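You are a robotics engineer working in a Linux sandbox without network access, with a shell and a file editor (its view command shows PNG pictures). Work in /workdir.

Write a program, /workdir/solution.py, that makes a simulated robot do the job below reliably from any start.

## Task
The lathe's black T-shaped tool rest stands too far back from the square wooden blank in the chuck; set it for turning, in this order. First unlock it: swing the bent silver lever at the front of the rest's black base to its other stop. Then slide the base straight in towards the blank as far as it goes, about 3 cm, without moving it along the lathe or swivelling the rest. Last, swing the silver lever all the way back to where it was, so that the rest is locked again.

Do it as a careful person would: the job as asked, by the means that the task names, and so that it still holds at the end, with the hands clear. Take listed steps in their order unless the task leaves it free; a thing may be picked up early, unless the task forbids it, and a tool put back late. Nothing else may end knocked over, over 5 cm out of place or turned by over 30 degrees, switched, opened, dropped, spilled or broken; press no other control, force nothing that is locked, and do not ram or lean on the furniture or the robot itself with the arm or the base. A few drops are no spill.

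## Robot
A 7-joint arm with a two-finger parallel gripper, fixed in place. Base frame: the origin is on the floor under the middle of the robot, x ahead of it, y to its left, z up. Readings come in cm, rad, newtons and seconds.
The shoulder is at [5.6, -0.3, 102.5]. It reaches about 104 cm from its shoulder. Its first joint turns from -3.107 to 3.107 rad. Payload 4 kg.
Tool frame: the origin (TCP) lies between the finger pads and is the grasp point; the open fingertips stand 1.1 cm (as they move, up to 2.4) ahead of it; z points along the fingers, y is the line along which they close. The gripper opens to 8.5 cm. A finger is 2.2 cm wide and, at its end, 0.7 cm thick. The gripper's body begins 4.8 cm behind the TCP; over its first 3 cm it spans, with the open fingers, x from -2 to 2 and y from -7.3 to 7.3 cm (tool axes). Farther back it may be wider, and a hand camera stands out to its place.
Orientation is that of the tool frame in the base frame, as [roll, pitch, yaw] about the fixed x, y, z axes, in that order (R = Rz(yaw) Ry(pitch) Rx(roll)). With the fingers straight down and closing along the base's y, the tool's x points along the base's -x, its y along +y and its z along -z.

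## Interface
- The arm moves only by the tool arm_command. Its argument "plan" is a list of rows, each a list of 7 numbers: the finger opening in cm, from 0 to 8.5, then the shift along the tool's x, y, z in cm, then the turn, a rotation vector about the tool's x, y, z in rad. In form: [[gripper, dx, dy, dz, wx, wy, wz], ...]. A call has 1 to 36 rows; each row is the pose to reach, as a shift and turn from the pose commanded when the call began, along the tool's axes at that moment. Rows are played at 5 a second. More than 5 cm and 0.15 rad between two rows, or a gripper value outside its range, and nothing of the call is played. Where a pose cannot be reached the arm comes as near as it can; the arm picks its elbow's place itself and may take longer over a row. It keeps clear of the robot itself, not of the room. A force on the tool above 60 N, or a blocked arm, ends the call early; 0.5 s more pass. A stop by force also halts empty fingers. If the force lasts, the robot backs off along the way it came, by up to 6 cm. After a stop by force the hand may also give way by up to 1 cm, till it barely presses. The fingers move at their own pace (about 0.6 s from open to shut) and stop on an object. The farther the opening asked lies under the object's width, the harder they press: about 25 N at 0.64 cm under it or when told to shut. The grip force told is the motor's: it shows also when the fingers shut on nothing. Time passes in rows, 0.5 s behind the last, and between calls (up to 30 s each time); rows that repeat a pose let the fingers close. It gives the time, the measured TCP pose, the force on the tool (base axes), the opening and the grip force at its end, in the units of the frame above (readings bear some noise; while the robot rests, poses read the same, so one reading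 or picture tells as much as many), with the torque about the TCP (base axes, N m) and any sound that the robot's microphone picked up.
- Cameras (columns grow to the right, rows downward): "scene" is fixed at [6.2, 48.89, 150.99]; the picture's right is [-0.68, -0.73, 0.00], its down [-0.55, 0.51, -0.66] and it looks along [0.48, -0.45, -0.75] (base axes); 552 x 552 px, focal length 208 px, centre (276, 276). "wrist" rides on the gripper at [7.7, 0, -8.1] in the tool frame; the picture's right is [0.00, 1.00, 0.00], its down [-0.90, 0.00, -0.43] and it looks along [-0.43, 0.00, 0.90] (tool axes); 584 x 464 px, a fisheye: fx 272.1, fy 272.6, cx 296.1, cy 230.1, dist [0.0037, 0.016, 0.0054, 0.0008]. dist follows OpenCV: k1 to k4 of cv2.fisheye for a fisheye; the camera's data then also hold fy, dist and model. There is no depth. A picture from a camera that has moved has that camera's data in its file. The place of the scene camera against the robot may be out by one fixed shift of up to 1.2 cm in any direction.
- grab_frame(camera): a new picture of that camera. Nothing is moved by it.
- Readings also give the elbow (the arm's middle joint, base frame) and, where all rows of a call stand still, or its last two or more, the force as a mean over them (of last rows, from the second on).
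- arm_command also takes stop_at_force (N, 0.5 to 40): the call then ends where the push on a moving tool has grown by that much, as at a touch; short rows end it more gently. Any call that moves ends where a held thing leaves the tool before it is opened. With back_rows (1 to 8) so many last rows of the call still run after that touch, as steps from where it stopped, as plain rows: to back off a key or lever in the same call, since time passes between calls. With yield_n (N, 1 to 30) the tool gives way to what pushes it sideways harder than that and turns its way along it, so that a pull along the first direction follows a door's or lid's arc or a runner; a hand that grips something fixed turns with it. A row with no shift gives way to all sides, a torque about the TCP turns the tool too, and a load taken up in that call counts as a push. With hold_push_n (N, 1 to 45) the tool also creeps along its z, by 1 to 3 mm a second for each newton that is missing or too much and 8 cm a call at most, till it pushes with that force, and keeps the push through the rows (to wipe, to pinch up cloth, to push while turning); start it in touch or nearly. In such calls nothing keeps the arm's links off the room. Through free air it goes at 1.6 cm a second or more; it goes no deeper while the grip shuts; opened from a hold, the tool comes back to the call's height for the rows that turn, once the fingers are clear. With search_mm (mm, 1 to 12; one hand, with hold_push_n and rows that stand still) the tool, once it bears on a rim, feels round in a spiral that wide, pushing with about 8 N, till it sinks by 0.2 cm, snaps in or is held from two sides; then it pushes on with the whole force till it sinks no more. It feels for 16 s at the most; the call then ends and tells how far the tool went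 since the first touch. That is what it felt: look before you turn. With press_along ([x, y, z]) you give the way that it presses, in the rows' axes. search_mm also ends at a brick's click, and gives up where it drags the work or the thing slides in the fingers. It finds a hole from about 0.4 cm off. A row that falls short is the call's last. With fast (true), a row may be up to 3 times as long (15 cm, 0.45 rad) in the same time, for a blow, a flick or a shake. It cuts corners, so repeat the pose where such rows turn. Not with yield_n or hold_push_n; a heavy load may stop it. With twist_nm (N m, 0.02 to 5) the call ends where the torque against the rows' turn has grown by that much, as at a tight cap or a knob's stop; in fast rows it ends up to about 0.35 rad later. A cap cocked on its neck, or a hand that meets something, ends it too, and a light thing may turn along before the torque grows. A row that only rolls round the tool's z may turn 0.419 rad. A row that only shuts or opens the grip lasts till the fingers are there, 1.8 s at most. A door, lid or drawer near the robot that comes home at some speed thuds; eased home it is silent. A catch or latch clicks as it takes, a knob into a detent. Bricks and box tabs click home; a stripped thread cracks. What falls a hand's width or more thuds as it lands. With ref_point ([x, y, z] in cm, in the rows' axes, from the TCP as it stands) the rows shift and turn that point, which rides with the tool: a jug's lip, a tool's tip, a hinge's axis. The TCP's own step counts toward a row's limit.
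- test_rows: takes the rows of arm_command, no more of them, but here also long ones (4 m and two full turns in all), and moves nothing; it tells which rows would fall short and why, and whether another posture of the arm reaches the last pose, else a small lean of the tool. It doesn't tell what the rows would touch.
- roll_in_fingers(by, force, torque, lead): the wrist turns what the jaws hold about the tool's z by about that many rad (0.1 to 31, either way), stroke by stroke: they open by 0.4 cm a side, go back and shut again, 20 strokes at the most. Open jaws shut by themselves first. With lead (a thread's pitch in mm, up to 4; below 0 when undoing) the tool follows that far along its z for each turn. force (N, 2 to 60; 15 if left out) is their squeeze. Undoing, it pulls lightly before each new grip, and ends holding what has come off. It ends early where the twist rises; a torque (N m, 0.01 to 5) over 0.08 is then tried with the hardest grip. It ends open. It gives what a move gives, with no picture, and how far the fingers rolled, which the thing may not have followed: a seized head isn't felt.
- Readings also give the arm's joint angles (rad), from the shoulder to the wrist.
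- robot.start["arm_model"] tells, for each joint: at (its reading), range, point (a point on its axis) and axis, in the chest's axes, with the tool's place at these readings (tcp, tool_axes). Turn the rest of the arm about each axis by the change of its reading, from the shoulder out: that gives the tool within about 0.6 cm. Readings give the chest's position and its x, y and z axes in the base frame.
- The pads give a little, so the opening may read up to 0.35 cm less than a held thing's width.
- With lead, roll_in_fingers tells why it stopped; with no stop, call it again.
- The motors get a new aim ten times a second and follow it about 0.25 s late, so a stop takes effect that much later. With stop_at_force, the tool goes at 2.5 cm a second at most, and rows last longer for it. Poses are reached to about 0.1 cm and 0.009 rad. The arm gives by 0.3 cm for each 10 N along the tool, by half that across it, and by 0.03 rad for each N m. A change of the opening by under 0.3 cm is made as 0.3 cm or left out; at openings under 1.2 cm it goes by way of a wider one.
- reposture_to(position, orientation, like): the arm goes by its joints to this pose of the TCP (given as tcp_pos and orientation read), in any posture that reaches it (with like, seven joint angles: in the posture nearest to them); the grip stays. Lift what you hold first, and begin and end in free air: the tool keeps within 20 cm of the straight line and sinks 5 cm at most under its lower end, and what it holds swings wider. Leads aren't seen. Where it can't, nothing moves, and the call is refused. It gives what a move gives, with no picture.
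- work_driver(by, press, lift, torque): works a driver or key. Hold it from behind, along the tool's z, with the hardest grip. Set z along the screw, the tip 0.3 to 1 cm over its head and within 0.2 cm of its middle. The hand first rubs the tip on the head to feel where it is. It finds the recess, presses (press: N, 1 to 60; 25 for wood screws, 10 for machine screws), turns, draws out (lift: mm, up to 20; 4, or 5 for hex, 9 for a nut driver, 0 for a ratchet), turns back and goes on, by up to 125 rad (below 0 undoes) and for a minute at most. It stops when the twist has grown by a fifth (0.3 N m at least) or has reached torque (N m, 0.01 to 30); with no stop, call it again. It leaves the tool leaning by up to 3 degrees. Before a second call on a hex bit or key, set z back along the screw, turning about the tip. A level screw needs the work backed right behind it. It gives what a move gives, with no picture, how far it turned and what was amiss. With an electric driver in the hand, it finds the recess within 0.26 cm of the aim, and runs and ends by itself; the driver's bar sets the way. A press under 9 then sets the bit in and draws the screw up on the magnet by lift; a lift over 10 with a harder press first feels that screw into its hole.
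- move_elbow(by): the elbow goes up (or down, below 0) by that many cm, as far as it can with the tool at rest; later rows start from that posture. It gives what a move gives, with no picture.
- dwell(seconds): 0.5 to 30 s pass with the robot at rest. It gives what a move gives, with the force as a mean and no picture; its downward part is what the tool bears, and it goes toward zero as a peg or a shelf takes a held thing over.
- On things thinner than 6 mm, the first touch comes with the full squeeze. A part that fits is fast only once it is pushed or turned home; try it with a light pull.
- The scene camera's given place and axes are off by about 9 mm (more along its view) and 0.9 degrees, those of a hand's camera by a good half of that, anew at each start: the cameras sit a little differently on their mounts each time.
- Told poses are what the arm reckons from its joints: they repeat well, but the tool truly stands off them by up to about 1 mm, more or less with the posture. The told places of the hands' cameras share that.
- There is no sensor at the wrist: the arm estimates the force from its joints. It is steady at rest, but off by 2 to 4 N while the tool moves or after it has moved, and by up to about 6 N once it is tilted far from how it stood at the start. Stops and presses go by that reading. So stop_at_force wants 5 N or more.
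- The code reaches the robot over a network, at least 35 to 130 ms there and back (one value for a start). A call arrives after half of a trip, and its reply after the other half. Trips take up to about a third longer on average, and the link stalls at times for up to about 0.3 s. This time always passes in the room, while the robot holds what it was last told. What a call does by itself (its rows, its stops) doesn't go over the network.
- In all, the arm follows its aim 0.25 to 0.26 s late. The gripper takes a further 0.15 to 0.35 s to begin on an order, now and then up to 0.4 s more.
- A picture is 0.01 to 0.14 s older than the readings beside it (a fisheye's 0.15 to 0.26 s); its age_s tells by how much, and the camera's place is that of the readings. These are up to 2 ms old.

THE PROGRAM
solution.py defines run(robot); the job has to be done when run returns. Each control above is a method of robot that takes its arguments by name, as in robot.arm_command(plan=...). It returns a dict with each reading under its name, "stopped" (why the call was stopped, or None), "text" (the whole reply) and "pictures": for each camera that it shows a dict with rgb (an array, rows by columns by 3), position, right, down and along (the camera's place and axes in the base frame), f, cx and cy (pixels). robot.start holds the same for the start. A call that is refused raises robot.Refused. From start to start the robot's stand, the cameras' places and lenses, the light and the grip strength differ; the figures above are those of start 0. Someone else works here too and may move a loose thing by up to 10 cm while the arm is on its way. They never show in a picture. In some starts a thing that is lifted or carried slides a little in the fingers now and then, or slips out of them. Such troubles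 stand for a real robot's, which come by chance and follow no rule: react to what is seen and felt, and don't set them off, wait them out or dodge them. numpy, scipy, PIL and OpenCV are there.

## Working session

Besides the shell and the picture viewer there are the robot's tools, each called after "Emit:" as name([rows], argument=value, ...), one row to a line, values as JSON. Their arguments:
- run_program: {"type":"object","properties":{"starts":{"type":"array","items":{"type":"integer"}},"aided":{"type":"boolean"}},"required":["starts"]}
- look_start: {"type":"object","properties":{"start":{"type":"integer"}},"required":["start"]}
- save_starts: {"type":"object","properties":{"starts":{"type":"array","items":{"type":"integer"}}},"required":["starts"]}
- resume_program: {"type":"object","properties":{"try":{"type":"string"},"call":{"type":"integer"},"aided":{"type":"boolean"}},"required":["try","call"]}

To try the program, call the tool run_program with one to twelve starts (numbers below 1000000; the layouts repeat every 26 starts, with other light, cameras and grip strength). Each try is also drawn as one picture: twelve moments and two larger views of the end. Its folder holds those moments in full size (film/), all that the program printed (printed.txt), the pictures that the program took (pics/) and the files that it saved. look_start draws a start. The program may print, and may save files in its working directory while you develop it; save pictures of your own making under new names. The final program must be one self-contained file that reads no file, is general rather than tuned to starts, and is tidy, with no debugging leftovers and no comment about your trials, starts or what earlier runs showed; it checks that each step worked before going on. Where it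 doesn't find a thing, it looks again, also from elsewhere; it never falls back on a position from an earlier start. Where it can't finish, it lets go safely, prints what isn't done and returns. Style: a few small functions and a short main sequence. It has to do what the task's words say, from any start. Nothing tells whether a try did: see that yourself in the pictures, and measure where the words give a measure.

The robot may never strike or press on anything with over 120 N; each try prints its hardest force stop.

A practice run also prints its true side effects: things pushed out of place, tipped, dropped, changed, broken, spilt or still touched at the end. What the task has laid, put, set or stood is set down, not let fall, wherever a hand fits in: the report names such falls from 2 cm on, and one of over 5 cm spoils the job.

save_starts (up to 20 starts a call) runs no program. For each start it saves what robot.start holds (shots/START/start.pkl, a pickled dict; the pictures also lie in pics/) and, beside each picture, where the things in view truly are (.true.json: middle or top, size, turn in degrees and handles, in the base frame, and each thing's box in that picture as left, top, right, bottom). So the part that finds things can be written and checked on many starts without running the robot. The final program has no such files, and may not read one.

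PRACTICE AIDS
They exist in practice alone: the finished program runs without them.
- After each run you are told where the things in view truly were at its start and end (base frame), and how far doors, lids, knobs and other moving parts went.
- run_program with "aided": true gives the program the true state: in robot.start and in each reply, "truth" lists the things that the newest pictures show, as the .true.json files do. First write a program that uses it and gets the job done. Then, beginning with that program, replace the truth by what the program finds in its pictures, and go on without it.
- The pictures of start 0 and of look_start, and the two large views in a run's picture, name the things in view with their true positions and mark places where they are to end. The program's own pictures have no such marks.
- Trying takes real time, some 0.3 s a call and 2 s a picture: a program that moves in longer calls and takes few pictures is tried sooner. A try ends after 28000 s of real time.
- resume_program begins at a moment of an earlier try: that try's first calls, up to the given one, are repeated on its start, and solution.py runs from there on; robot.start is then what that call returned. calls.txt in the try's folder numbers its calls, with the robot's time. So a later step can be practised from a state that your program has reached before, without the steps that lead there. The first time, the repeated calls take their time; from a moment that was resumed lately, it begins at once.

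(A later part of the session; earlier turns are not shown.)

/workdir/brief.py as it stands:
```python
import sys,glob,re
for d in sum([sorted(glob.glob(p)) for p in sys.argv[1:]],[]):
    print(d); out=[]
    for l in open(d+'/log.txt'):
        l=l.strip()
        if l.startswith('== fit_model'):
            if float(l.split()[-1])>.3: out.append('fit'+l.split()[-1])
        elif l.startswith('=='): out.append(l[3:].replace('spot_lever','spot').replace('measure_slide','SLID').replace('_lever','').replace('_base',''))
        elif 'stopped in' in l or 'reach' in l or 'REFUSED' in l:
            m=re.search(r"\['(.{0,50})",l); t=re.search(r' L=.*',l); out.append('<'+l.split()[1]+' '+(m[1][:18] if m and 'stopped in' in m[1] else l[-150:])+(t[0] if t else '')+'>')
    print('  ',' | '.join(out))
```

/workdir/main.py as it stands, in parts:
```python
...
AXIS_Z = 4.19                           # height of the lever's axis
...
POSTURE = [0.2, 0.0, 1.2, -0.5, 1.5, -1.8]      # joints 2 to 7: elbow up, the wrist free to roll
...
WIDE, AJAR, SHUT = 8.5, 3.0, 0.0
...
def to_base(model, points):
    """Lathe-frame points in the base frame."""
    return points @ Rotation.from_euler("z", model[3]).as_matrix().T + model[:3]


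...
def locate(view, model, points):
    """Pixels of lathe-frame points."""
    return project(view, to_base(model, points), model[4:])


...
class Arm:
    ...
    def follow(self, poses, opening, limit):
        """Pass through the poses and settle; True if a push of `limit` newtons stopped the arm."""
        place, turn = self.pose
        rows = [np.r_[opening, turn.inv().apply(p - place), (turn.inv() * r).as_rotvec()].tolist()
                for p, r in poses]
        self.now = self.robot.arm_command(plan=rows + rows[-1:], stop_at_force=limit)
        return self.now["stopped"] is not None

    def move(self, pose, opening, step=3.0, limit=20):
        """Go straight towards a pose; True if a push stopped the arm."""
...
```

Emit:
run_program(starts=[104,106,115,113])

```text
start 104: the program ran to its end; ended at 141 s after 50 calls; force stops 0; side effects: none; picture: runs/015_start104/film.png
truly, at the start (base frame, cm): tool rest base lever middle [57.4, -11.1, 100.0], turned to -0.0 degrees (shut 0.0, open 60.0); tool rest base middle [64.8, -9.1, 102.9], slid to 3.0 (shut 0.0, open 3.0); spindle handwheel middle [70.0, 14.1, 113.0], turned to 0.0 degrees (shut 0.0, open 360.0); second chuck jaw middle [67.3, 3.3, 113.5], slid to 0.0 (shut 0.0, open 0.3); chuck scroll ring middle [70.0, 5.9, 113.0], turned to 0.0 degrees (shut 0.0, open 150.0); clump of shavings on the lathe bed by the headstoc middle [66.8, 5.0, 101.8], turned -90.0 degrees; belt tension lever middle [62.2, 8.7, 92.2], turned to -0.0 degrees (shut 0.0, open 80.0); third chuck jaw middle [69.5, 3.3, 110.3], slid to 0.0 (shut 0.0, open 0.3); first chuck jaw middle [70.5, 3.3, 115.7], slid to 0.0 (shut 0.0, open 0.3); clump of shavings on the lathe bed under the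 blank middle [67.1, -1.9, 101.3], turned -90.0 degrees; tool rest middle [62.1, -9.6, 110.4], turned to -0.0 degrees (shut -60.0, open 60.0); tool rest post middle [61.6, -8.9, 104.7], slid to -0.0 (shut 0.0, open 2.2); walnut blank middle [70.0, -5.6, 113.0], turned -90.0 degrees; tool rest post lever middle [60.7, -12.4, 106.0], turned to 0.0 degrees (shut 0.0, open 70.0)
truly, at the end (base frame, cm): tool rest base lever middle [60.6, -11.1, 100.0], turned to -0.0 degrees (shut 0.0, open 60.0); tool rest base middle [68.1, -9.1, 102.9], slid to -0.24 (shut 0.0, open 3.0); tool rest post lever middle [64.0, -12.4, 106.0], turned to 0.2 degrees (shut 0.0, open 70.0); tool rest middle [65.3, -9.6, 110.4], turned to 0.0 degrees (shut -60.0, open 60.0); tool rest post middle [64.8, -8.9, 104.7], slid to -0.01 (shut 0.0, open 2.2); clump of shavings on the lathe bed by the tailstoc middle [66.9, -14.1, 101.4], turned -90.0 degrees; live centre middle [70.0, -15.8, 113.0], turned to -0.0 degrees (shut 0.0, open 360.0); walnut blank middle [70.0, -5.6, 113.0], turned -90.0 degrees; clump of shavings on the lathe bed under the blank middle [67.1, -1.9, 101.3], turned -90.0 degrees; tailstock quill middle [70.0, -20.7, 113.0], slid to -0.0 (shut 0.0, open 4.0); second chuck jaw middle [67.3, 3.3, 113.5], slid to 0.0 (shut 0.0, open 0.3); tailstock middle [70.5, -23.4, 106.8], slid to 0.0 (shut 0.0, open 20.0); clump of shavings before the tool rest middle [59.5, -6.2, 86.8], turned -90.0 degrees; third chuck jaw middle [69.5, 3.3, 110.3], slid to 0.0 (shut 0.0, open 0.3); clump of shavings on the lathe bed by the headstoc middle [66.8, 5.0, 101.8], turned -90.0 degrees; first chuck jaw middle [70.5, 3.3, 115.7], slid to 0.0 (shut 0.0, open 0.3)
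truly, parts that move: tool rest base lever turns from 0 (shut) to 60 (open) degrees: -0 at the start, -0 to 60 on the way, -0 at the end; tool rest base slides from 0 (shut) to 30 (open) mm: 30 at the start, -2.4 to 30 on the way, -2.4 at the end; spindle handwheel turns from 0 (shut) to 360 (open) degrees: 0 at the start, 0 to 0 on the way, 0 at the end; second chuck jaw slides from 0 (shut) to 3 (open) mm: 0 at the start, 0 to 0 on the way, 0 at the end; chuck scroll ring turns from 0 (shut) to 150 (open) degrees: 0 at the start, 0 to 0 on the way, 0 at the end; belt tension lever turns from 0 (shut) to 80 (open) degrees: -0 at the start, -0 to -0 on the way, -0 at the end; third chuck jaw slides from 0 (shut) to 3 (open) mm: 0 at the start, 0 to 0 on the way, 0 at the end; first chuck jaw slides from 0 (shut) to 3 (open) mm: 0 at the start, 0 to 0 on the way, 0 at the end
The rest is locked again, 3.2 cm nearer to the blank.

start 106: the program ran to its end; ended at 125 s after 48 calls; force stops 0; side effects: none; picture: runs/015_start106/film.png
truly, at the start (base frame, cm): tool rest base lever middle [39.8, -48.4, 100.0], turned to -0.0 degrees (shut 0.0, open 60.0); tool rest base middle [46.5, -52.2, 102.9], slid to 3.0 (shut 0.0, open 3.0); tool rest middle [44.2, -50.7, 110.4], turned to -0.0 degrees (shut -60.0, open 60.0); tool rest post middle [44.3, -49.8, 104.7], slid to -0.0 (shut 0.0, open 2.2); tool rest post lever middle [41.3, -51.7, 106.0], turned to 0.0 degrees (shut 0.0, open 70.0); chuck scroll ring middle [60.8, -45.3, 113.0], turned to 0.0 degrees (shut 0.0, open 150.0); clump of shavings on the lathe bed by the headstoc middle [57.8, -43.7, 101.8], turned -135.0 degrees; spindle handwheel middle [66.6, -39.5, 113.0],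 turned to 0.0 degrees (shut 0.0, open 360.0); clump of shavings on the lathe bed under the blank middle [53.2, -48.7, 101.3], turned -135.0 degrees; walnut blank middle [52.6, -53.4, 113.0], turned -135.0 degrees; belt tension lever middle [57.2, -37.8, 92.2], turned to -0.0 degrees (shut 0.0, open 80.0)
truly, at the end (base frame, cm): tool rest base lever middle [42.0, -50.6, 100.0], turned to -0.0 degrees (shut 0.0, open 60.0); tool rest base middle [48.7, -54.4, 102.9], slid to -0.09 (shut 0.0, open 3.0); tool rest post lever middle [43.5, -53.8, 106.0], turned to 0.2 degrees (shut 0.0, open 70.0); tool rest middle [46.4, -52.8, 110.4], turned to 0.0 degrees (shut -60.0, open 60.0); tool rest post middle [46.6, -52.0, 104.7], slid to -0.01 (shut 0.0, open 2.2); clump of shavings on the lathe bed by the tailstoc middle [44.4, -57.3, 101.4], turned -135.0 degrees; live centre middle [45.4, -60.7, 113.0], turned to -0.0 degrees (shut 0.0, open 360.0); walnut blank middle [52.6, -53.4, 113.0], turned -135.0 degrees; clump of shavings on the lathe bed under the blank middle [53.2, -48.7, 101.3], turned -135.0 degrees; tailstock quill middle [42.0, -64.1, 113.0], slid to -0.0 (shut 0.0, open 4.0); second chuck jaw middle [57.0, -45.2, 113.5], slid to 0.0 (shut 0.0, open 0.3); tailstock middle [40.4, -66.3, 106.8], slid to 0.0 (shut 0.0, open 20.0); clump of shavings before the tool rest middle [44.7, -46.5, 86.8], turned -135.0 degrees; third chuck jaw middle [58.5, -46.8, 110.3], slid to 0.0 (shut 0.0, open 0.3); clump of shavings on the lathe bed by the headstoc middle [57.8, -43.7, 101.8], turned -135.0 degrees; first chuck jaw middle [59.3, -47.5, 115.7], slid to 0.0 (shut 0.0, open 0.3)
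truly, parts that move: tool rest base lever turns from 0 (shut) to 60 (open) degrees: -0 at the start, -0 to 60 on the way, -0 at the end; tool rest base slides from 0 (shut) to 30 (open) mm: 30 at the start, -0.9 to 30 on the way, -0.9 at the end; tool rest turns from -60 (shut) to 60 (open) degrees: -0 at the start, -0 to -0 on the way, 0 at the end; tool rest post slides from 0 (shut) to 22 (open) mm: -0 at the start, -0.1 to -0 on the way, -0.1 at the end; tool rest post lever turns from 0 (shut) to 70 (open) degrees: 0 at the start, 0 to 0.2 on the way, 0.2 at the end; chuck scroll ring turns from 0 (shut) to 150 (open) degrees: 0 at the start, 0 to 0 on the way, 0 at the end; spindle handwheel turns from 0 (shut) to 360 (open) degrees: 0 at the start, 0 to 0 on the way, 0 at the end; belt tension lever turns from 0 (shut) to 80 (open) degrees: -0 at the start, -0 to -0 on the way, -0 at the end
The rest is locked again, 3.1 cm nearer to the blank.

start 115: the program ran to its end; ended at 122 s after 48 calls; force stops 0; side effects: none; picture: runs/015_start115/film.png
truly, at the start (base frame, cm): tool rest base lever middle [62.4, -11.1, 100.0], turned to -0.0 degrees (shut 0.0, open 60.0); tool rest base middle [69.8, -9.1, 102.9], slid to 3.0 (shut 0.0, open 3.0); tool rest middle [67.1, -9.6, 110.4], turned to -0.0 degrees (shut -60.0, open 60.0); tool rest post lever middle [65.7, -12.4, 106.0], turned to 0.0 degrees (shut 0.0, open 70.0); second chuck jaw middle [72.3, 3.3, 113.5], slid to 0.0 (shut 0.0, open 0.3); walnut blank middle [75.0, -5.6, 113.0], turned -90.0 degrees; clump of shavings on the lathe bed under the blank middle [72.1, -1.9, 101.3], turned -90.0 degrees; third chuck jaw middle [74.5, 3.3, 110.3], slid to 0.0 (shut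 0.0, open 0.3); clump of shavings on the lathe bed by the tailstoc middle [71.9, -14.1, 101.4], turned -90.0 degrees; clump of shavings on the lathe bed by the headstoc middle [71.8, 5.0, 101.8], turned -90.0 degrees; live centre middle [75.0, -15.8, 113.0], turned to -0.0 degrees (shut 0.0, open 360.0); first chuck jaw middle [75.5, 3.3, 115.7], slid to 0.0 (shut 0.0, open 0.3); chuck scroll ring middle [75.0, 5.9, 113.0], turned to 0.0 degrees (shut 0.0, open 150.0); clump of shavings before the tool rest middle [64.5, -6.2, 86.8], turned -90.0 degrees; belt tension lever middle [67.2, 8.7, 92.2], turned to -0.0 degrees (shut 0.0, open 80.0); spindle handwheel middle [75.0, 14.1, 113.0], turned to 0.0 degrees (shut 0.0, open 360.0)
truly, at the end (base frame, cm): tool rest base lever middle [65.5, -11.1, 100.0], turned to -0.0 degrees (shut 0.0, open 60.0); tool rest base middle [72.9, -9.0, 102.9], slid to -0.07 (shut 0.0, open 3.0); tool rest post lever middle [68.8, -12.3, 106.0], turned to 0.2 degrees (shut 0.0, open 70.0); tool rest middle [70.2, -9.5, 110.4], turned to 0.0 degrees (shut -60.0, open 60.0); tool rest post middle [69.7, -8.8, 104.7], slid to -0.01 (shut 0.0, open 2.2); clump of shavings on the lathe bed by the tailstoc middle [71.9, -14.1, 101.4], turned -90.0 degrees; live centre middle [75.0, -15.8, 113.0], turned to -0.0 degrees (shut 0.0, open 360.0); walnut blank middle [75.0, -5.6, 113.0], turned -90.0 degrees; clump of shavings on the lathe bed under the blank middle [72.1, -1.9, 101.3], turned -90.0 degrees; tailstock quill middle [75.0, -20.7, 113.0], slid to -0.0 (shut 0.0, open 4.0); second chuck jaw middle [72.3, 3.3, 113.5], slid to 0.0 (shut 0.0, open 0.3); tailstock middle [75.5, -23.4, 106.8], slid to 0.0 (shut 0.0, open 20.0);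 clump of shavings before the tool rest middle [64.5, -6.2, 86.8], turned -90.0 degrees; third chuck jaw middle [74.5, 3.3, 110.3], slid to 0.0 (shut 0.0, open 0.3); clump of shavings on the lathe bed by the headstoc middle [71.8, 5.0, 101.8], turned -90.0 degrees; first chuck jaw middle [75.5, 3.3, 115.7], slid to 0.0 (shut 0.0, open 0.3)
truly, parts that move: tool rest base lever turns from 0 (shut) to 60 (open) degrees: -0 at the start, -0 to 60 on the way, -0 at the end; tool rest base slides from 0 (shut) to 30 (open) mm: 30 at the start, -0.7 to 30 on the way, -0.7 at the end; tool rest turns from -60 (shut) to 60 (open) degrees: -0 at the start, -0 to -0 on the way, 0 at the end; tool rest post lever turns from 0 (shut) to 70 (open) degrees: 0 at the start, 0 to 0.2 on the way, 0.2 at the end; second chuck jaw slides from 0 (shut) to 3 (open) mm: 0 at the start, 0 to 0 on the way, 0 at the end; third chuck jaw slides from 0 (shut) to 3 (open) mm: 0 at the start, 0 to 0 on the way, 0 at the end; live centre turns from 0 (shut) to 360 (open) degrees: -0 at the start, -0 to -0 on the way, -0 at the end; first chuck jaw slides from 0 (shut) to 3 (open) mm: 0 at the start, 0 to 0 on the way, 0 at the end
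The rest is locked again, 3.0 cm nearer to the blank.

start 113: the program ran to its end; ended at 148 s after 52 calls; force stops 0; side effects: none; picture: runs/015_start113/film.png
truly, at the start (base frame, cm): tool rest base lever middle [18.6, -55.5, 100.0], turned to -0.0 degrees (shut 0.0, open 60.0); tool rest base middle [25.3, -59.3, 102.9], slid to 3.0 (shut 0.0, open 3.0); second chuck jaw middle [35.8, -52.3, 113.5], slid to 0.0 (shut 0.0, open 0.3); tool rest middle [23.0, -57.7, 110.4], turned to -0.0 degrees (shut -60.0, open 60.0); chuck scroll ring middle [39.6, -52.4, 113.0], turned to 0.0 degrees (shut 0.0, open 150.0); third chuck jaw middle [37.3, -53.8, 110.3], slid to 0.0 (shut 0.0, open 0.3); spindle handwheel middle [45.4, -46.6, 113.0], turned to 0.0 degrees (shut 0.0, open 360.0); tool rest post middle [23.1, -56.9, 104.7], slid to -0.0 (shut 0.0, open 2.2); tool rest post lever middle [20.1, -58.7, 106.0], turned to 0.0 degrees (shut 0.0, open 70.0); clump of shavings on the lathe bed by the headstoc middle [36.6, -50.7, 101.8], turned -135.0 degrees; walnut blank middle [31.4, -60.5, 113.0], turned -135.0 degrees; clump of shavings on the lathe bed under the blank middle [32.0, -55.8, 101.3], turned -135.0 degrees; spindle lock knob middle [47.0, -52.0, 116.1], turned to 0.0 degrees (shut 0.0, open 90.0); belt tension lever middle [36.0, -44.9, 92.2], turned to -0.0 degrees (shut 0.0, open 80.0); clump of shavings on the rear way of the lathe bed middle [39.1, -57.5, 101.1], turned -135.0 degrees; live centre middle [24.2, -67.8, 113.0], turned to -0.0 degrees (shut 0.0, open 360.0)
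truly, at the end (base frame, cm): tool rest base lever middle [20.8, -57.6, 100.0], turned to -0.0 degrees (shut 0.0, open 60.0); tool rest base middle [27.5, -61.4, 102.9], slid to -0.06 (shut 0.0, open 3.0); tool rest post lever middle [22.3, -60.9, 106.0], turned to 0.2 degrees (shut 0.0, open 70.0); tool rest middle [25.2, -59.9, 110.4], turned to 0.0 degrees (shut -60.0, open 60.0); tool rest post middle [25.3, -59.0, 104.7], slid to -0.01 (shut 0.0, open 2.2); clump of shavings on the lathe bed by the tailstoc middle [23.2, -64.3, 101.4], turned -135.0 degrees; live centre middle [24.2, -67.8, 113.0], turned to -0.0 degrees (shut 0.0, open 360.0); walnut blank middle [31.4, -60.5, 113.0], turned -135.0 degrees; clump of shavings on the lathe bed under the blank middle [32.0, -55.8, 101.3], turned -135.0 degrees; tailstock quill middle [20.7, -71.2, 113.0], slid to -0.0 (shut 0.0, open 4.0); second chuck jaw middle [35.8, -52.3, 113.5], slid to 0.0 (shut 0.0, open 0.3); tailstock middle [19.2, -73.4, 106.8], slid to 0.0 (shut 0.0, open 20.0); clump of shavings before the tool rest middle [23.5, -53.5, 86.8], turned -135.0 degrees; third chuck jaw middle [37.3, -53.8, 110.3], slid to 0.0 (shut 0.0, open 0.3); clump of shavings on the lathe bed by the headstoc middle [36.6, -50.7, 101.8], turned -135.0 degrees; first chuck jaw middle [38.1, -54.6, 115.7], slid to 0.0 (shut 0.0, open 0.3)
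truly, parts that move: tool rest base lever turns from 0 (shut) to 60 (open) degrees: -0 at the start, -0 to 60 on the way, -0 at the end; tool rest base slides from 0 (shut) to 30 (open) mm: 30 at the start, -0.7 to 30 on the way, -0.6 at the end; second chuck jaw slides from 0 (shut) to 3 (open) mm: 0 at the start, 0 to 0 on the way, 0 at the end; tool rest turns from -60 (shut) to 60 (open) degrees: -0 at the start, -0 to -0 on the way, 0 at the end; chuck scroll ring turns from 0 (shut) to 150 (open) degrees: 0 at the start, 0 to 0 on the way, 0 at the end; third chuck jaw slides from 0 (shut) to 3 (open) mm: 0 at the start, 0 to 0 on the way, 0 at the end; spindle handwheel turns from 0 (shut) to 360 (open) degrees: 0 at the start, 0 to 0 on the way, 0 at the end; tool rest post slides from 0 (shut) to 22 (open) mm: -0 at the start, -0.1 to -0 on the way, -0.1 at the end
The rest is locked again, 3.1 cm nearer to the blank.
```

```bash
cd /workdir && python3 brief.py 'runs/015_*'
```

```text
runs/015_start104
   fit0.462 | fit1.0 | fit1.0 | fit0.962 | spot [-7.955, -22.164, 0.705] | grip 1.0 | <59.9 stopped in row 25:> | turn 1.0 | spot [-8.0, -22.636, 1.789] | push 2.473 0.0 | SLID 2.42 | push 3.213 0.0 | SLID 3.22 | grip 1.0 | <122.0 stopped in row 25:> | turn 1.0 | spot [-4.755, -22.28, 0.676]
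runs/015_start106
   fit1.0 | fit1.0 | fit0.952 | spot [-7.955, -22.212, 0.702] | grip 1.0 | <40.8 stopped in row 28:> | turn 1.0 | spot [-8.0, -21.72, 1.766] | push 2.468 0.0 | SLID 2.42 | push 3.14 0.0 | SLID 3.12 | grip 1.0 | <105.2 stopped in row 29:> | turn 1.0 | spot [-5.0, -22.356, 0.675]
runs/015_start113
   fit0.731 | fit0.423 | fit1.0 | fit1.0 | fit0.952 | spot [-7.955, -22.164, 0.7] | grip 1.0 | <65.2 stopped in row 25:> | turn 1.0 | spot [-7.695, -21.436, 1.73] | push 2.478 0.0 | SLID 2.46 | push 3.094 0.0 | SLID 3.06 | grip 1.0 | <128.7 stopped in row 27:> | turn 1.0 | spot [-4.955, -22.284, 0.67]
runs/015_start115
   fit1.0 | fit1.0 | fit0.904 | spot [-7.955, -22.128, 0.698] | grip 1.0 | <40.6 stopped in row 26:> | turn 1.0 | spot [-7.695, -21.484, 1.725] | push 2.52 0.0 | SLID 2.64 | push 2.98 0.0 | SLID 3.04 | grip 1.0 | <102.6 stopped in row 27:> | turn 1.0 | spot [-4.895, -22.152, 0.675]
```

```bash
cd /workdir && cat main.py
```

```text
"""Set a lathe's tool rest for turning: unlock its base, slide it in, lock it again.

Lengths are in cm.  The lathe's frame has its origin in the middle of the yellow label on the
bed's front, x pointing in towards the blank, y along the bed to the headstock and z up.
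A `model` holds the lathe's place (x, y, z, yaw), the wrist camera's error on its mount
(shift, turn) and how far bright things bloom in its pictures.
A `lever` holds the x of the lever's handle, the y of its axis and its angle from straight down.
A `pose` is a position and a Rotation of the tool in the base frame.
"""
import cv2
import numpy as np
from scipy.ndimage import gaussian_filter1d, map_coordinates
from scipy.optimize import least_squares
from scipy.spatial.transform import Rotation

# The lathe's shape.  Marks on the bed's front: picture channel, middle (y, z), half size (y, z).
YELLOW, WHITE = 0, 1
MARKS = [(YELLOW, (0.0, 0.0), (3.19, 2.21)), (WHITE, (-37.05, -0.96), (8.14, 1.42))]
BED_FRONT = np.array([-8.0, -22.0])     # middle of the stretch where the lever is looked for
AXIS_Z = 4.19                           # height of the lever's axis
LEVER_RAKE = 0.08                       # the lever leans out from the base by this for each cm
SWING = np.radians(60)                  # from one stop of the lever to the other
COLLAR = np.array([2.65, 0.0, 2.6])     # where the base is pushed, from the lever's hub
TRAVEL = 3.1                            # the base's way in; more would crowd the blank's corners

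# The hand.  Viewpoints: offset from the lever's hub, and the tool's yaw, pitch and roll in degrees.
CLEAR = (-12.5, -6, 23), (15, 65, -20)
FRONT = (-11.5, -3, 8), (10, 52, 0)
SIDE = (-8.5, -8, 4), (25, 38, 0)
HIGH = (-7.5, -6, 7), (8, 30, -90)
LOW = (-7.5, -7, 0), (15, 25, -45)
POSTURE = [0.2, 0.0, 1.2, -0.5, 1.5, -1.8]      # joints 2 to 7: elbow up, the wrist free to roll
MOUNT_SPREAD = np.array([0.4, 0.4, 0.4, 0.008, 0.008, 0.008, 0.5])
GRIP_RADIUS = 6.8                       # near the lever's end, clear of the small lever on the post
TILT = 27                               # degrees that the fingers lean from the slide's direction
SHUT_TIP = 2.4                          # the shut fingertips ahead of the TCP
WIDE, AJAR, SHUT = 8.5, 3.0, 0.0
TRIES = 3


class Trouble(Exception):
    """A step could not be done."""


# ---------------------------------------------------------------- seeing

def prepare(picture):
    """Add the camera's axes and the channels that the searches use to a wrist picture."""
    rgb = picture["rgb"].astype(np.float32)
    return dict(picture,
                axes=np.column_stack([picture[name] for name in ("right", "down", "along")]),
                channels=(rgb[..., :2].min(2) - rgb[..., 2], rgb.min(2)),
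                sheen=cv2.GaussianBlur(np.log(rgb.min(2) + 15), (0, 0), 1))


def to_base(model, points):
    """Lathe-frame points in the base frame."""
    return points @ Rotation.from_euler("z", model[3]).as_matrix().T + model[:3]


def project(view, points, mount):
    """Pixels of base-frame points in a fisheye view."""
    seen = (points - view["position"]) @ view["axes"] - mount[:3]
    seen = seen @ Rotation.from_rotvec(mount[3:6]).as_matrix()
    off_axis = np.hypot(seen[..., 0], seen[..., 1]) + 1e-9
    angle = np.arctan2(off_axis, seen[..., 2])
    scale = angle * np.polyval([*view["dist"][::-1], 1], angle ** 2) / off_axis
    return seen[..., :2] * scale[..., None] * (view["f"], view["fy"]) + (view["cx"], view["cy"])


def locate(view, model, points):
    """Pixels of lathe-frame points."""
    return project(view, to_base(model, points), model[4:])


def sample(image, pixels):
    return map_coordinates(image, [pixels[..., 1], pixels[..., 0]], order=1, cval=np.nan)


def outline(mark):
    """Points round a mark's edge, with the outward normal at each."""
    _, middle, half = mark
    ys = np.linspace(-1, 1, 5 + 2 * int(half[0] / 2))[1::2]
    spots = np.array([(y, side, 0, side) for y in ys for side in (-1, 1)]
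                     + [(side, z, side, 0) for z in (-1 / 3, 1 / 3) for side in (-1, 1)])
    return np.insert(middle + spots[:, :2] * half, 0, 0, 1), np.insert(spots[:, 2:], 0, 0, 1)


def find_mark(view, model, mark):
    """How far from its expected place on the bed's front a mark stands out most."""
    points, normals = outline(mark)
    shifts = np.insert(np.mgrid[-3:3.1:0.2, -3:3.1:0.2].reshape(2, -1).T, 0, 0, 1)
    inside, outside = (sample(view["channels"][mark[0]], locate(view, model, rim + shifts[:, None]))
                       for rim in (points - 0.25 * normals, points + 0.25 * normals))
    return shifts[np.nan_to_num(inside - outside).clip(-60, 60).sum(1).argmax()]


def find_edges(view, model, reach):
    """The edges of the marks in a view: model points, pixels and pixel normals."""
    steps, spread = np.linspace(-reach, reach, 41), np.linspace(-0.5, 0.5, 7)
    found = []
    for mark in MARKS:
        shift = find_mark(view, model, mark) if reach > 0.5 else 0
        for point, normal in zip(*outline(mark)):
            along = np.cross((1, 0, 0), normal)
            patch = point + shift + steps[:, None, None] * normal + spread[:, None] * along
            profile = sample(view["channels"][mark[0]], locate(view, model, patch)).mean(1)
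            fall = -gaussian_filter1d(profile, 1.4 / reach, order=1, mode="nearest")
            k = int(np.argmax(fall))
            if np.isnan(fall).any() or k in (0, 40) or profile[:k].max() - profile[k:].min() < 20:
                continue
            before, top, after = fall[k - 1:k + 2]
            offset = steps[k] + reach / 40 * (before - after) / (before - 2 * top + after)
            probes = point + shift + offset * normal + 0.1 * np.array([0 * along, along, normal])
            here, ahead, outside = locate(view, model, probes)
            across = np.array([ahead[1] - here[1], here[0] - ahead[0]])
            across *= np.sign(across @ (outside - here)) / np.linalg.norm(across)
            found.append([*point, *here, *across])
    return np.reshape(found, (-1, 7))


def fit_model(views, model):
    """Fit the lathe's place and the camera's mount to the marks; also the share of edges that fit."""
    def misses(guess):
        return guess[10] + np.concatenate([((locate(view, guess, e[:, :3]) - e[:, 3:5]) * e[:, 5:]).sum(1)
                                           for view, e in zip(views, edges)])

    for reach in (0.8, 0.6, 0.4):
        edges = [find_edges(view, model, reach) for view in views]
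        if sum(map(len, edges)) < 12:
            return model, 0.0
        model = least_squares(lambda guess: np.r_[misses(guess), 0.5 * guess[4:] / MOUNT_SPREAD],
                              model, loss="soft_l1", f_scale=0.5, x_scale="jac").x
    expected = len(views) * sum(len(outline(mark)[0]) for mark in MARKS)
    return model, np.sum(np.abs(misses(model)) < 0.8) / expected


def yellow_rays(view):
    """Directions to the largest yellow patches of a view."""
    yellow = cv2.GaussianBlur(view["channels"][YELLOW], (0, 0), 1.5)
    rgb = cv2.GaussianBlur(view["rgb"].astype(np.float32), (0, 0), 1.5)
    mask = (yellow > 25) & (yellow > 0.3 * rgb.max(2)) & (rgb[..., 1] > 0.78 * rgb[..., 0])
    _, _, stats, middles = cv2.connectedComponentsWithStats(mask.astype(np.uint8))
    lens = np.array([[view["f"], 0, view["cx"]], [0, view["fy"], view["cy"]], [0, 0, 1.0]])
    for k in 1 + np.argsort(-stats[1:, cv2.CC_STAT_AREA])[:5]:
        flat = cv2.fisheye.undistortPoints(middles[k].reshape(1, 1, 2), lens, np.array(view["dist"]))
        ray = view["axes"] @ np.append(flat, 1)
        yield ray / np.linalg.norm(ray)


def guess_model(view, ray):
    """The distance and yaw at which the marks stand out most, with the label on this ray."""
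    places = view["position"] + np.geomspace(15, 110, 160)[:, None] * ray
    yaws = np.arctan2(ray[1], ray[0]) + np.radians(np.arange(-75, 75, 0.75))
    channels = [cv2.morphologyEx(c, cv2.MORPH_CLOSE, np.ones((3, 3))) for c in view["channels"]]
    score = np.ones((len(yaws), len(places)))
    for mark in MARKS:
        points, normals = outline(mark)
        rims = np.array([points - 0.5 * normals, points + 0.5 * normals])
        rims = np.array([to_base((0, 0, 0, yaw), rims) for yaw in yaws])
        pixels = project(view, rims[:, None] + places[:, None, None], np.zeros(6))
        values = sample(channels[mark[0]], pixels)
        contrast = np.nan_to_num(values[:, :, 0] - values[:, :, 1])
        score *= np.clip(contrast, -40, 40).mean(2).clip(0)
    i, j = np.unravel_index(score.argmax(), score.shape)
    return np.r_[places[j], yaws[i], np.zeros(7)]


def spot_lathe(view):
    """The model of the lathe if this view shows both its marks, else None."""
    for ray in yellow_rays(view):
        model, share = fit_model([view], guess_model(view, ray))
        if share > 0.8:
            return model
    return None


def lever_axes(angle):
    """Directions out along the lever and across it, the way it swings to unlock."""
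    sin, cos = np.sin(angle), np.cos(angle)
    return np.array([0, -sin, -cos]), np.array([0, -cos, sin])


def lever_score(views, model, xs, ys, angle):
    """How well a bright rod of the lever's size shows at this angle, for each x and y."""
    outward, across = lever_axes(angle)
    radii, weights = np.r_[-0.8, np.linspace(0, 8, 13), 8.7], np.r_[-1, np.ones(13), -1] / 13
    rod = np.outer(radii, outward) + np.outer(GRIP_RADIUS - radii, (LEVER_RAKE, 0, 0))
    lines = rod + np.array([-0.8, -0.3, 0, 0.3, 0.8])[:, None, None] * across
    hubs = np.stack(np.meshgrid(xs, ys, AXIS_Z, indexing="ij"), -1)
    score = 0
    for view in views:
        sheen = sample(view["sheen"], locate(view, model, hubs[..., None, :] + lines))
        ridge = sheen[:, :, 1:4].mean(2) - sheen[:, :, [0, 4]].max(2)
        score = score + np.tanh(np.nan_to_num(ridge)) @ weights / len(views)
    return score


def spot_lever(views, model):
    """Search the bed's front for the silver lever, coarsely and then finely; None if it is not seen."""
    best, spans, counts = np.r_[BED_FRONT + (2, 0), 1.2], np.array([4.0, 17.0, 0.7]), (17, 86, 25)
    for _ in range(3):
        grid = [b + np.linspace(-s, s, n) for b, s, n in zip(best, spans, counts)]
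        score = np.stack([lever_score(views, model, *grid[:2], angle) for angle in grid[2]], -1)
        best = np.array([g[k] for g, k in zip(grid, np.unravel_index(score.argmax(), score.shape))])
        spans, counts = 3 * spans / (np.array(counts) - 1), (11, 11, 11)
    return best if score.max() > 0.35 else None


def measure_slide(before, after, model, lever):
    """How far the lever has gone inwards between two views that look down on it alike."""
    xs = lever[0] + np.arange(-2, 7, 0.02)
    first, second = (lever_score([view], model, xs, *lever[1:])[:, 0] for view in (before, after))
    return 0.02 * np.argmax(np.correlate(second.clip(0), first[:200].clip(0)))


# ---------------------------------------------------------------- moving

class Arm:
    """The robot with its latest readings, moved by base-frame poses."""

    def __init__(self, robot):
        self.robot, self.now = robot, robot.start

    @property
    def pose(self):
        return np.array(self.now["tcp_pos"]), Rotation.from_euler("xyz", self.now["orientation"])

    def follow(self, poses, opening, limit):
        """Pass through the poses and settle; True if a push of `limit` newtons stopped the arm."""
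        place, turn = self.pose
        rows = [np.r_[opening, turn.inv().apply(p - place), (turn.inv() * r).as_rotvec()].tolist()
                for p, r in poses]
        self.now = self.robot.arm_command(plan=rows + rows[-1:], stop_at_force=limit)
        return self.now["stopped"] is not None

    def move(self, pose, opening, step=3.0, limit=20):
        """Go straight towards a pose; True if a push stopped the arm."""
        place, turn = self.pose
        shift, twist = pose[0] - place, (turn.inv() * pose[1]).as_rotvec()
        count = min(35, 1 + int(max(np.linalg.norm(shift) / step, np.linalg.norm(twist) / 0.12)))
        shares = np.linspace(0, 1, count + 1)[1:]
        return self.follow([(place + s * shift, turn * Rotation.from_rotvec(s * twist)) for s in shares],
                           opening, limit)

    def reach(self, pose, opening, **care):
        """Go straight to a pose through free air, and check that the tool is there."""
        if self.move(pose, opening, **care):
            raise Trouble("the hand met something on its way")
        place, turn = self.pose
        if np.linalg.norm(pose[0] - place) > 0.6 or (turn.inv() * pose[1]).magnitude() > 0.06:
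            raise Trouble("a pose is out of reach")

    def back_off(self):
        """Let go of what is held and draw the hand back along its fingers."""
        if 0.5 < self.now["grip_width"] < AJAR - 0.3:
            self.move(self.pose, AJAR)
        place, turn = self.pose
        self.move((place - turn.apply((0, 0, 5)), turn), float(np.clip(self.now["grip_width"], 0, WIDE)))

    def look(self, pose):
        """A wrist view from as near to this pose as the arm gets."""
        if self.move(pose, WIDE):
            raise Trouble("the hand met something on its way")
        return prepare(self.robot.grab_frame(camera="wrist")["pictures"]["wrist"])


def aim(yaw, pitch, roll=0):
    """The tool turned left by yaw, dipped by pitch and rolled; unrolled, its camera is below."""
    return Rotation.from_euler("ZYZ", (yaw, 90 + pitch, roll), degrees=True)


def pose_at(model, lever, offset, turn):
    """The pose at a lathe-frame offset from the lever's hub."""
    return to_base(model, np.r_[lever[:2], AXIS_Z] + offset), Rotation.from_euler("z", model[3]) * turn


def look_from(arm, model, lever, *viewpoints):
    return [arm.look(pose_at(model, lever, offset, aim(*angles))) for offset, angles in viewpoints]


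def first_axis(robot):
    """Where the arm's first joint has its axis, at the shoulder's height."""
    return robot.start["chest position"] + np.array(robot.start["arm_model"]["point"][0]) * (1, 1, 0)


def take_posture(arm, model):
    """Stand clear above the bed's front, with the joints set to work at it."""
    place, turn = pose_at(model, BED_FRONT, CLEAR[0], aim(*CLEAR[1]))
    x, y, _ = place - first_axis(arm.robot)
    try:
        arm.now = arm.robot.reposture_to(position=place.tolist(), orientation=turn.as_euler("xyz").tolist(),
                                         like=[float(np.arctan2(y, x)), *POSTURE])
    except arm.robot.Refused:
        arm.move((place, turn), WIDE)


# ---------------------------------------------------------------- the job

def find_lathe(arm):
    """Look round from above the bench till the lathe shows, then make sure of it from straight before it."""
    axis = first_axis(arm.robot)
    x, y, _ = arm.pose[0] - axis
    start = np.degrees(np.arctan2(y, x))
    for turn in (0, 30, -30, 60, 45, 15, -15, -45, -60):
        bearing = start - np.copysign(1, start) * turn
        place = axis + Rotation.from_euler("z", bearing, degrees=True).apply((33, 0, 22.5))
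        rough = spot_lathe(arm.look((place, aim(bearing + 5, 56))))
        if rough is not None:
            take_posture(arm, rough)
            views = look_from(arm, rough, BED_FRONT, CLEAR)
            model, share = fit_model(views, rough)
            model = model if share > 0.7 else spot_lathe(views[0])
            if model is not None:
                return model
    raise Trouble("the lathe was not found")


def find_lever(arm, rough):
    """Measure the lathe and the lever from near by, from other spots too if need be."""
    for aside in (0, -3, 3):
        views = look_from(arm, rough, BED_FRONT + (0, aside), FRONT, SIDE, HIGH, LOW)
        model, share = fit_model(views, rough)
        lever = spot_lever(views, model) if share > 0.7 else None
        if lever is not None:
            return model, lever
    raise Trouble("the silver lever was not found")


def see_lever(arm, model, lever):
    """The lever as it stands now."""
    for viewpoints in ((HIGH, LOW), (FRONT, SIDE, HIGH, LOW)):
        seen = spot_lever(look_from(arm, model, lever, *viewpoints), model)
        if seen is not None:
            return seen
    raise Trouble("the silver lever is out of sight")


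def hand_at(angle, back=0.7):
    """Offset from the hub and turn of a hand `back` cm before the handle of a lever at this angle."""
    outward, _ = lever_axes(angle)
    ahead = Rotation.from_rotvec(-TILT * outward, degrees=True).apply((1, 0, 0))
    turn = Rotation.from_matrix(np.column_stack([outward, np.cross(ahead, outward), ahead]))
    return GRIP_RADIUS * outward - back * ahead, turn


def grip_lever(arm, model, lever):
    """Take the lever's handle between the fingers; True if it is held."""
    arm.reach(pose_at(model, lever, *hand_at(lever[2], back=5)), AJAR)
    if arm.move(pose_at(model, lever, *hand_at(lever[2])), AJAR, step=0.5, limit=10):
        return False
    arm.follow([arm.pose], SHUT, limit=30)
    return 0.6 < arm.now["grip_width"] < 1.5


def turn_lever(arm, model, lever, goal, way):
    """Carry the held lever round to the goal and slowly on; True if its stop is felt there."""
    arc = [hand_at(angle) for angle in np.linspace(lever[2], goal, 19)[1:]]
    beyond = [hand_at(goal + way * angle) for angle in np.radians(np.linspace(0, 20, 17)[1:])]
    if way > 0:                                 # do not drag the freed base along the bed
        for offset, _ in beyond:
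            offset[1] = arc[-1][0][1]
    stopped = arm.follow([pose_at(model, lever, *hand) for hand in arc + beyond], SHUT, limit=12)
    return stopped and np.linalg.norm(arm.pose[0] - pose_at(model, lever, *arc[-1])[0]) < 0.7


def swing_lever(arm, model, lever, way):
    """Swing the lever to its other stop (way 1 unlocks, -1 locks); the lever as it is seen then."""
    seen, goal = lever, lever[2] + way * SWING
    for _ in range(TRIES):
        felt = grip_lever(arm, model, seen) and turn_lever(arm, model, seen, goal, way)
        arm.back_off()
        seen = see_lever(arm, model, lever)
        if felt and abs(seen[2] - goal) < np.radians(6):
            return seen
    raise Trouble("the lever does not get to its stop")


def push_base(arm, model, lever, depth):
    """Push the base in with the shut fingers; the depth reached, and whether it would go no farther."""
    turn = aim(0, TILT, -90)
    touch = COLLAR - turn.apply((0, 0, SHUT_TIP))
    clear, end = (pose_at(model, lever, touch + (x, 0, 0), turn) for x in (-4.5, depth))
    arm.reach(clear, SHUT)
    blocked = arm.move(end, SHUT, step=0.3) or arm.move(end, SHUT)  # again, for the arm gives a little
    short = Rotation.from_euler("z", -model[3]).apply(end[0] - arm.pose[0])[0]
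    arm.reach(clear, SHUT)
    return depth - short, blocked


def slide_base(arm, model, lever):
    """Slide the base in, most of the way and then by what the pictures show to be left; how far it went."""
    before, = look_from(arm, model, lever, HIGH)
    depth = TRAVEL - 0.6
    for _ in range(1 + TRIES):
        depth, blocked = push_base(arm, model, lever, depth)
        after, = look_from(arm, model, lever + (depth, 0, 0), HIGH)
        slid = measure_slide(before, after, model, lever)
        if slid > TRAVEL - (0.5 if blocked else 0.11):
            return slid
        if blocked or abs(slid - depth) > 1:
            break
        depth += TRAVEL - slid
    raise Trouble(f"the base went in by only {slid:.1f} cm")


def run(robot):
    arm, to_do = Arm(robot), "unlocking, sliding in, locking"
    try:
        model, lever = find_lever(arm, find_lathe(arm))
        swing_lever(arm, model, lever, 1)
        to_do = "sliding in, locking"
        slid = slide_base(arm, model, lever + (0, 0, SWING))
        to_do = "locking with the base in"
        seen = swing_lever(arm, model, lever + (slid, 0, SWING), -1)
        if seen[0] < lever[0] + slid - 0.8:
            raise Trouble("the base has come back out")
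        to_do = "drawing the hand back"
        arm.reach(pose_at(model, lever, FRONT[0], aim(*FRONT[1])), WIDE)
        print(f"The rest is locked again, {slid:.1f} cm nearer to the blank.")
    except (Trouble, robot.Refused) as trouble:
        print(f"Stopped: {trouble}. Not done: {to_do}.")
        arm.back_off()
```

```bash
cd /workdir && ls && cat dbg.py && ls runs | tail -20
```

```text
brief.py
calib.npy
calib.py
crop.py
dbg.py
devlib.py
e1.py
e2.py
e3.py
e4.py
e5.py
e6.py
geo.py
head.py
kin.py
kin2.py
kin3.py
m6.npy
m_scene.png
m_wrist.png
main.py
mont.py
mv.py
pics
pre.py
runs
see.py
shots
solution.py
start0
t1.py
t2.py
t3.py
t4.py
t5.py
t6.py
t7.py
tab.py
tri.py
v.png


# ---- practice logging
class Spy:
    def __init__(s, robot): s.r = robot; s.start = robot.start; s.Refused = robot.Refused
    def tr(s, r):
        o = ''
        for t in r.get('truth') or []:
            n = {'tool rest base lever': 'L', 'tool rest base': 'B', 'tool rest post lever': 'P', 'tool rest': 'R'}.get(t['name'])
            if n: o += f" {n}={t['now']}" + (f"{t['pivot']}" if n == 'L' else '')
        return o
    def __getattr__(s, name):
        def call(**kw):
            try: r = getattr(s.r, name)(**kw)
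            except s.Refused as e: LOG('REFUSED', name, e); raise
            if name == 'grab_frame': LOG('  look', s.tr(r)); return r
            ex = [l[:110] for l in r['text'].split('\n') if 'reach' in l or 'stopped' in l]
            LOG(name[:3], r['t'], r['tcp_pos'], 'F', r['ft_force'], 'g', r['grip_width'], 'q', np.round(r['joint angles'], 1).tolist(), ex or '', s.tr(r))
            return r
        return call
_log = []
def LOG(*a): _log.append(' '.join(map(str, a)))
def _wrap(name, show=False):
    f = globals()[name]
    def g(*a, **k):
        r = f(*a, **k)
        s = f'== {name} ' + ' '.join(str(None if x is None else np.round(np.array(x, float), 3).tolist()) for x in (r if isinstance(r, tuple) else [r]))
        LOG(s)
        return r
    globals()[name] = g
for _n in ('fit_model', 'spot_lever', 'measure_slide', 'push_base', 'grip_lever', 'turn_lever'): _wrap(_n)
_run = run
def run(robot):
    for t in robot.start.get('truth') or []:
        if t['name'] == 'tool rest base lever': LOG('PIVOT', t['pivot'], np.degrees(np.arctan2(-t['axis'][1], -t['axis'][0])))
    try: _run(Spy(robot))
    finally: open('log.txt', 'w').write('\n'.join(_log) + '\n')
006_start0
006_start11
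006_start14
006_start7
007_start6
008_start6
009_start6
010_start6
011_start1
011_start7
012_start1
012_start7
013_start7
014_start4
014_start6
014_start7
015_start104
015_start106
015_start113
015_start115
```

```bash
cd /workdir && awk 'length > 100 {print FILENAME": "FNR": "length}' main.py; ls runs/010_start6 runs/015_start104; cat runs/010_start6/printed.txt | tail -40
```

```text
main.py: 123: 102
main.py: 125: 106
main.py: 146: 101
main.py: 200: 104
main.py: 243: 105
main.py: 259: 105
main.py: 275: 103
main.py: 284: 101
main.py: 292: 108
main.py: 301: 109
main.py: 340: 102
main.py: 380: 104
main.py: 385: 103
main.py: 392: 108
runs/010_start6:
calls.txt
film
film.png
pics
printed.txt
solution.py

runs/015_start104:
calls.txt
film
film.png
log.txt
pics
printed.txt
solution.py
> 93.0 [47.94, -10.95, 121.89] F [-2.0, 1.3, 0.2] T [-0.09, -0.19, -0.04] g 8.48 q [-0.5, -0.0, -0.1, 1.5, -0.3, 1.3, -2.5]    base lever=-0.0 [62.7, -8.9, 102.5] base=-1.17
LOOK top [('base lever', -0.0, [62.7, -8.9, 102.5]), ('base', -1.17, None)]
> 97.8 [56.34, -10.15, 126.91] F [-1.2, 0.3, -1.7] T [0.0, -0.17, -0.1] g 8.48 q [-0.3, 0.5, -0.1, 0.4, -0.0, 2.0, -2.8]  ['out of reach, approached as far as the arm can: row 6 (row 6: joint 6 at its end (1 is at the shoulder); short by 2.0 cm and 0.07 rad)']  base lever=-0.0 [62.7, -8.9, 102.5] base=-1.17
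LOOK top [('base lever', -0.0, [62.7, -8.9, 102.5]), ('base', -1.17, None)]
> 98.7 [56.59, -9.86, 126.63] F [0.2, -0.5, -2.0] T [-0.02, 0.03, -0.11] g 8.48 q [-0.3, 0.5, -0.1, 0.4, -0.0, 2.0, -2.8]  ['out of reach, approached as far as the arm can: row 1 (row 1: joint 6 at its end (1 is at the shoulder); short by 1.2 cm and 0.035 rad)']  base lever=-0.0 [62.7, -8.9, 102.5] base=-1.17
LOOK top [('base lever', -0.0, [62.7, -8.9, 102.5]), ('base', -1.17, None)]
> 99.6 [56.6, -10.11, 126.43] F [0.1, 0.7, -0.1] T [-0.09, 0.0, -0.02] g 8.53 q [-0.3, 0.5, -0.1, 0.4, -0.0, 2.0, -2.8]  ['out of reach, approached as far as the arm can: row 1 (row 1: joint 6 at its end (1 is at the shoulder); short by 1.4 cm and 0.035 rad)']  base lever=-0.0 [62.7, -8.9, 102.5] base=-1.17
LOOK top [('base lever', -0.0, [62.7, -8.9, 102.5]), ('base', -1.17, None)]
```

```bash
cd /workdir && cp main.py main_v1.py && python3 - <<'EOF'
s = open('main.py').read()
def rep(a, b):
    global s
    assert s.count(a) == 1, a
    s = s.replace(a, b)
rep('''"""Fit the lathe's place and the camera's mount to the marks; also the share of edges that fit."""
    def misses(guess):
        return guess[10] + np.concatenate([((locate(view, guess, e[:, :3]) - e[:, 3:5]) * e[:, 5:]).sum(1)
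                                           for view, e in zip(views, edges)])
''', '''"""Fit the lathe's place and the camera's mount to the marks; also the share of good edges."""
    def misses(guess):
        gaps = [((locate(view, guess, e[:, :3]) - e[:, 3:5]) * e[:, 5:]).sum(1)
                for view, e in zip(views, edges)]
        return guess[10] + np.concatenate(gaps)
''')
rep('''    for k in 1 + np.argsort(-stats[1:, cv2.CC_STAT_AREA])[:5]:
        flat = cv2.fisheye.undistortPoints(middles[k].reshape(1, 1, 2), lens, np.array(view["dist"]))
''', '''    for k in 1 + np.argsort(-stats[1:, cv2.CC_STAT_AREA])[:5]:
        pixel = middles[k].reshape(1, 1, 2)
        flat = cv2.fisheye.undistortPoints(pixel, lens, np.array(view["dist"]))
''')
rep('''"""Search the bed's front for the silver lever, coarsely and then finely; None if it is not seen."""''',
    '''"""Search the bed's front for the silver lever, coarsely and then finely; None if unseen."""''')
rep('''        shares = np.linspace(0, 1, count + 1)[1:]
        return self.follow([(place + s * shift, turn * Rotation.from_rotvec(s * twist)) for s in shares],
                           opening, limit)
''', '''        poses = [(place + share * shift, turn * Rotation.from_rotvec(share * twist))
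                 for share in np.linspace(0, 1, count + 1)[1:]]
        return self.follow(poses, opening, limit)
''')
rep('''        self.move((place - turn.apply((0, 0, 5)), turn), float(np.clip(self.now["grip_width"], 0, WIDE)))
''', '''        opening = float(np.clip(self.now["grip_width"], SHUT, WIDE))
        self.move((place - turn.apply((0, 0, 5)), turn), opening)
''')
rep('''    return to_base(model, np.r_[lever[:2], AXIS_Z] + offset), Rotation.from_euler("z", model[3]) * turn
''', '''    place = to_base(model, np.r_[lever[:2], AXIS_Z] + offset)
    return place, Rotation.from_euler("z", model[3]) * turn
''')
rep('''    return robot.start["chest position"] + np.array(robot.start["arm_model"]["point"][0]) * (1, 1, 0)
''', '''    x, y, _ = robot.start["arm_model"]["point"][0]
    return robot.start["chest position"] + np.array([x, y, 0])
''')
rep('''        arm.now = arm.robot.reposture_to(position=place.tolist(), orientation=turn.as_euler("xyz").tolist(),
                                         like=[float(np.arctan2(y, x)), *POSTURE])
''', '''        arm.now = arm.robot.reposture_to(position=place.tolist(),
                                         orientation=turn.as_euler("xyz").tolist(),
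                                         like=[float(np.arctan2(y, x)), *POSTURE])
''')
rep('''"""Look round from above the bench till the lathe shows, then make sure of it from straight before it."""''',
    '''"""Look round from above the bench till the lathe shows, then confirm it from its front."""''')
rep('''"""Offset from the hub and turn of a hand `back` cm before the handle of a lever at this angle."""''',
    '''"""Offset from the hub, and turn, of a hand `back` cm before the handle at this angle."""''')
rep('''"""Push the base in with the shut fingers; the depth reached, and whether it would go no farther."""''',
    '''"""Push the base in with the shut fingers; the depth reached, and whether it met a stop."""''')
rep('''    blocked = arm.move(end, SHUT, step=0.3) or arm.move(end, SHUT)  # again, for the arm gives a little
''', '''    blocked = arm.move(end, SHUT, step=0.3) or arm.move(end, SHUT)  # twice: the arm gives a little
''')
rep('''"""Slide the base in, most of the way and then by what the pictures show to be left; how far it went."""''',
    '''"""Slide the base most of the way in, then by what the pictures show is left; its travel."""''')
open('main.py', 'w').write(s)
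EOF
awk 'length > 100 {print FILENAME": "FNR": "length}' main.py; python3 -c "import ast;ast.parse(open('/workdir/main.py').read())"; python3 -m pyflakes main.py 2>&1 | head; cp main.py solution.py; diff main_v1.py main.py | grep -c '^>' ; wc -l solution.py
```

```text
python3.13: No module named pyflakes
23
429 solution.py
```

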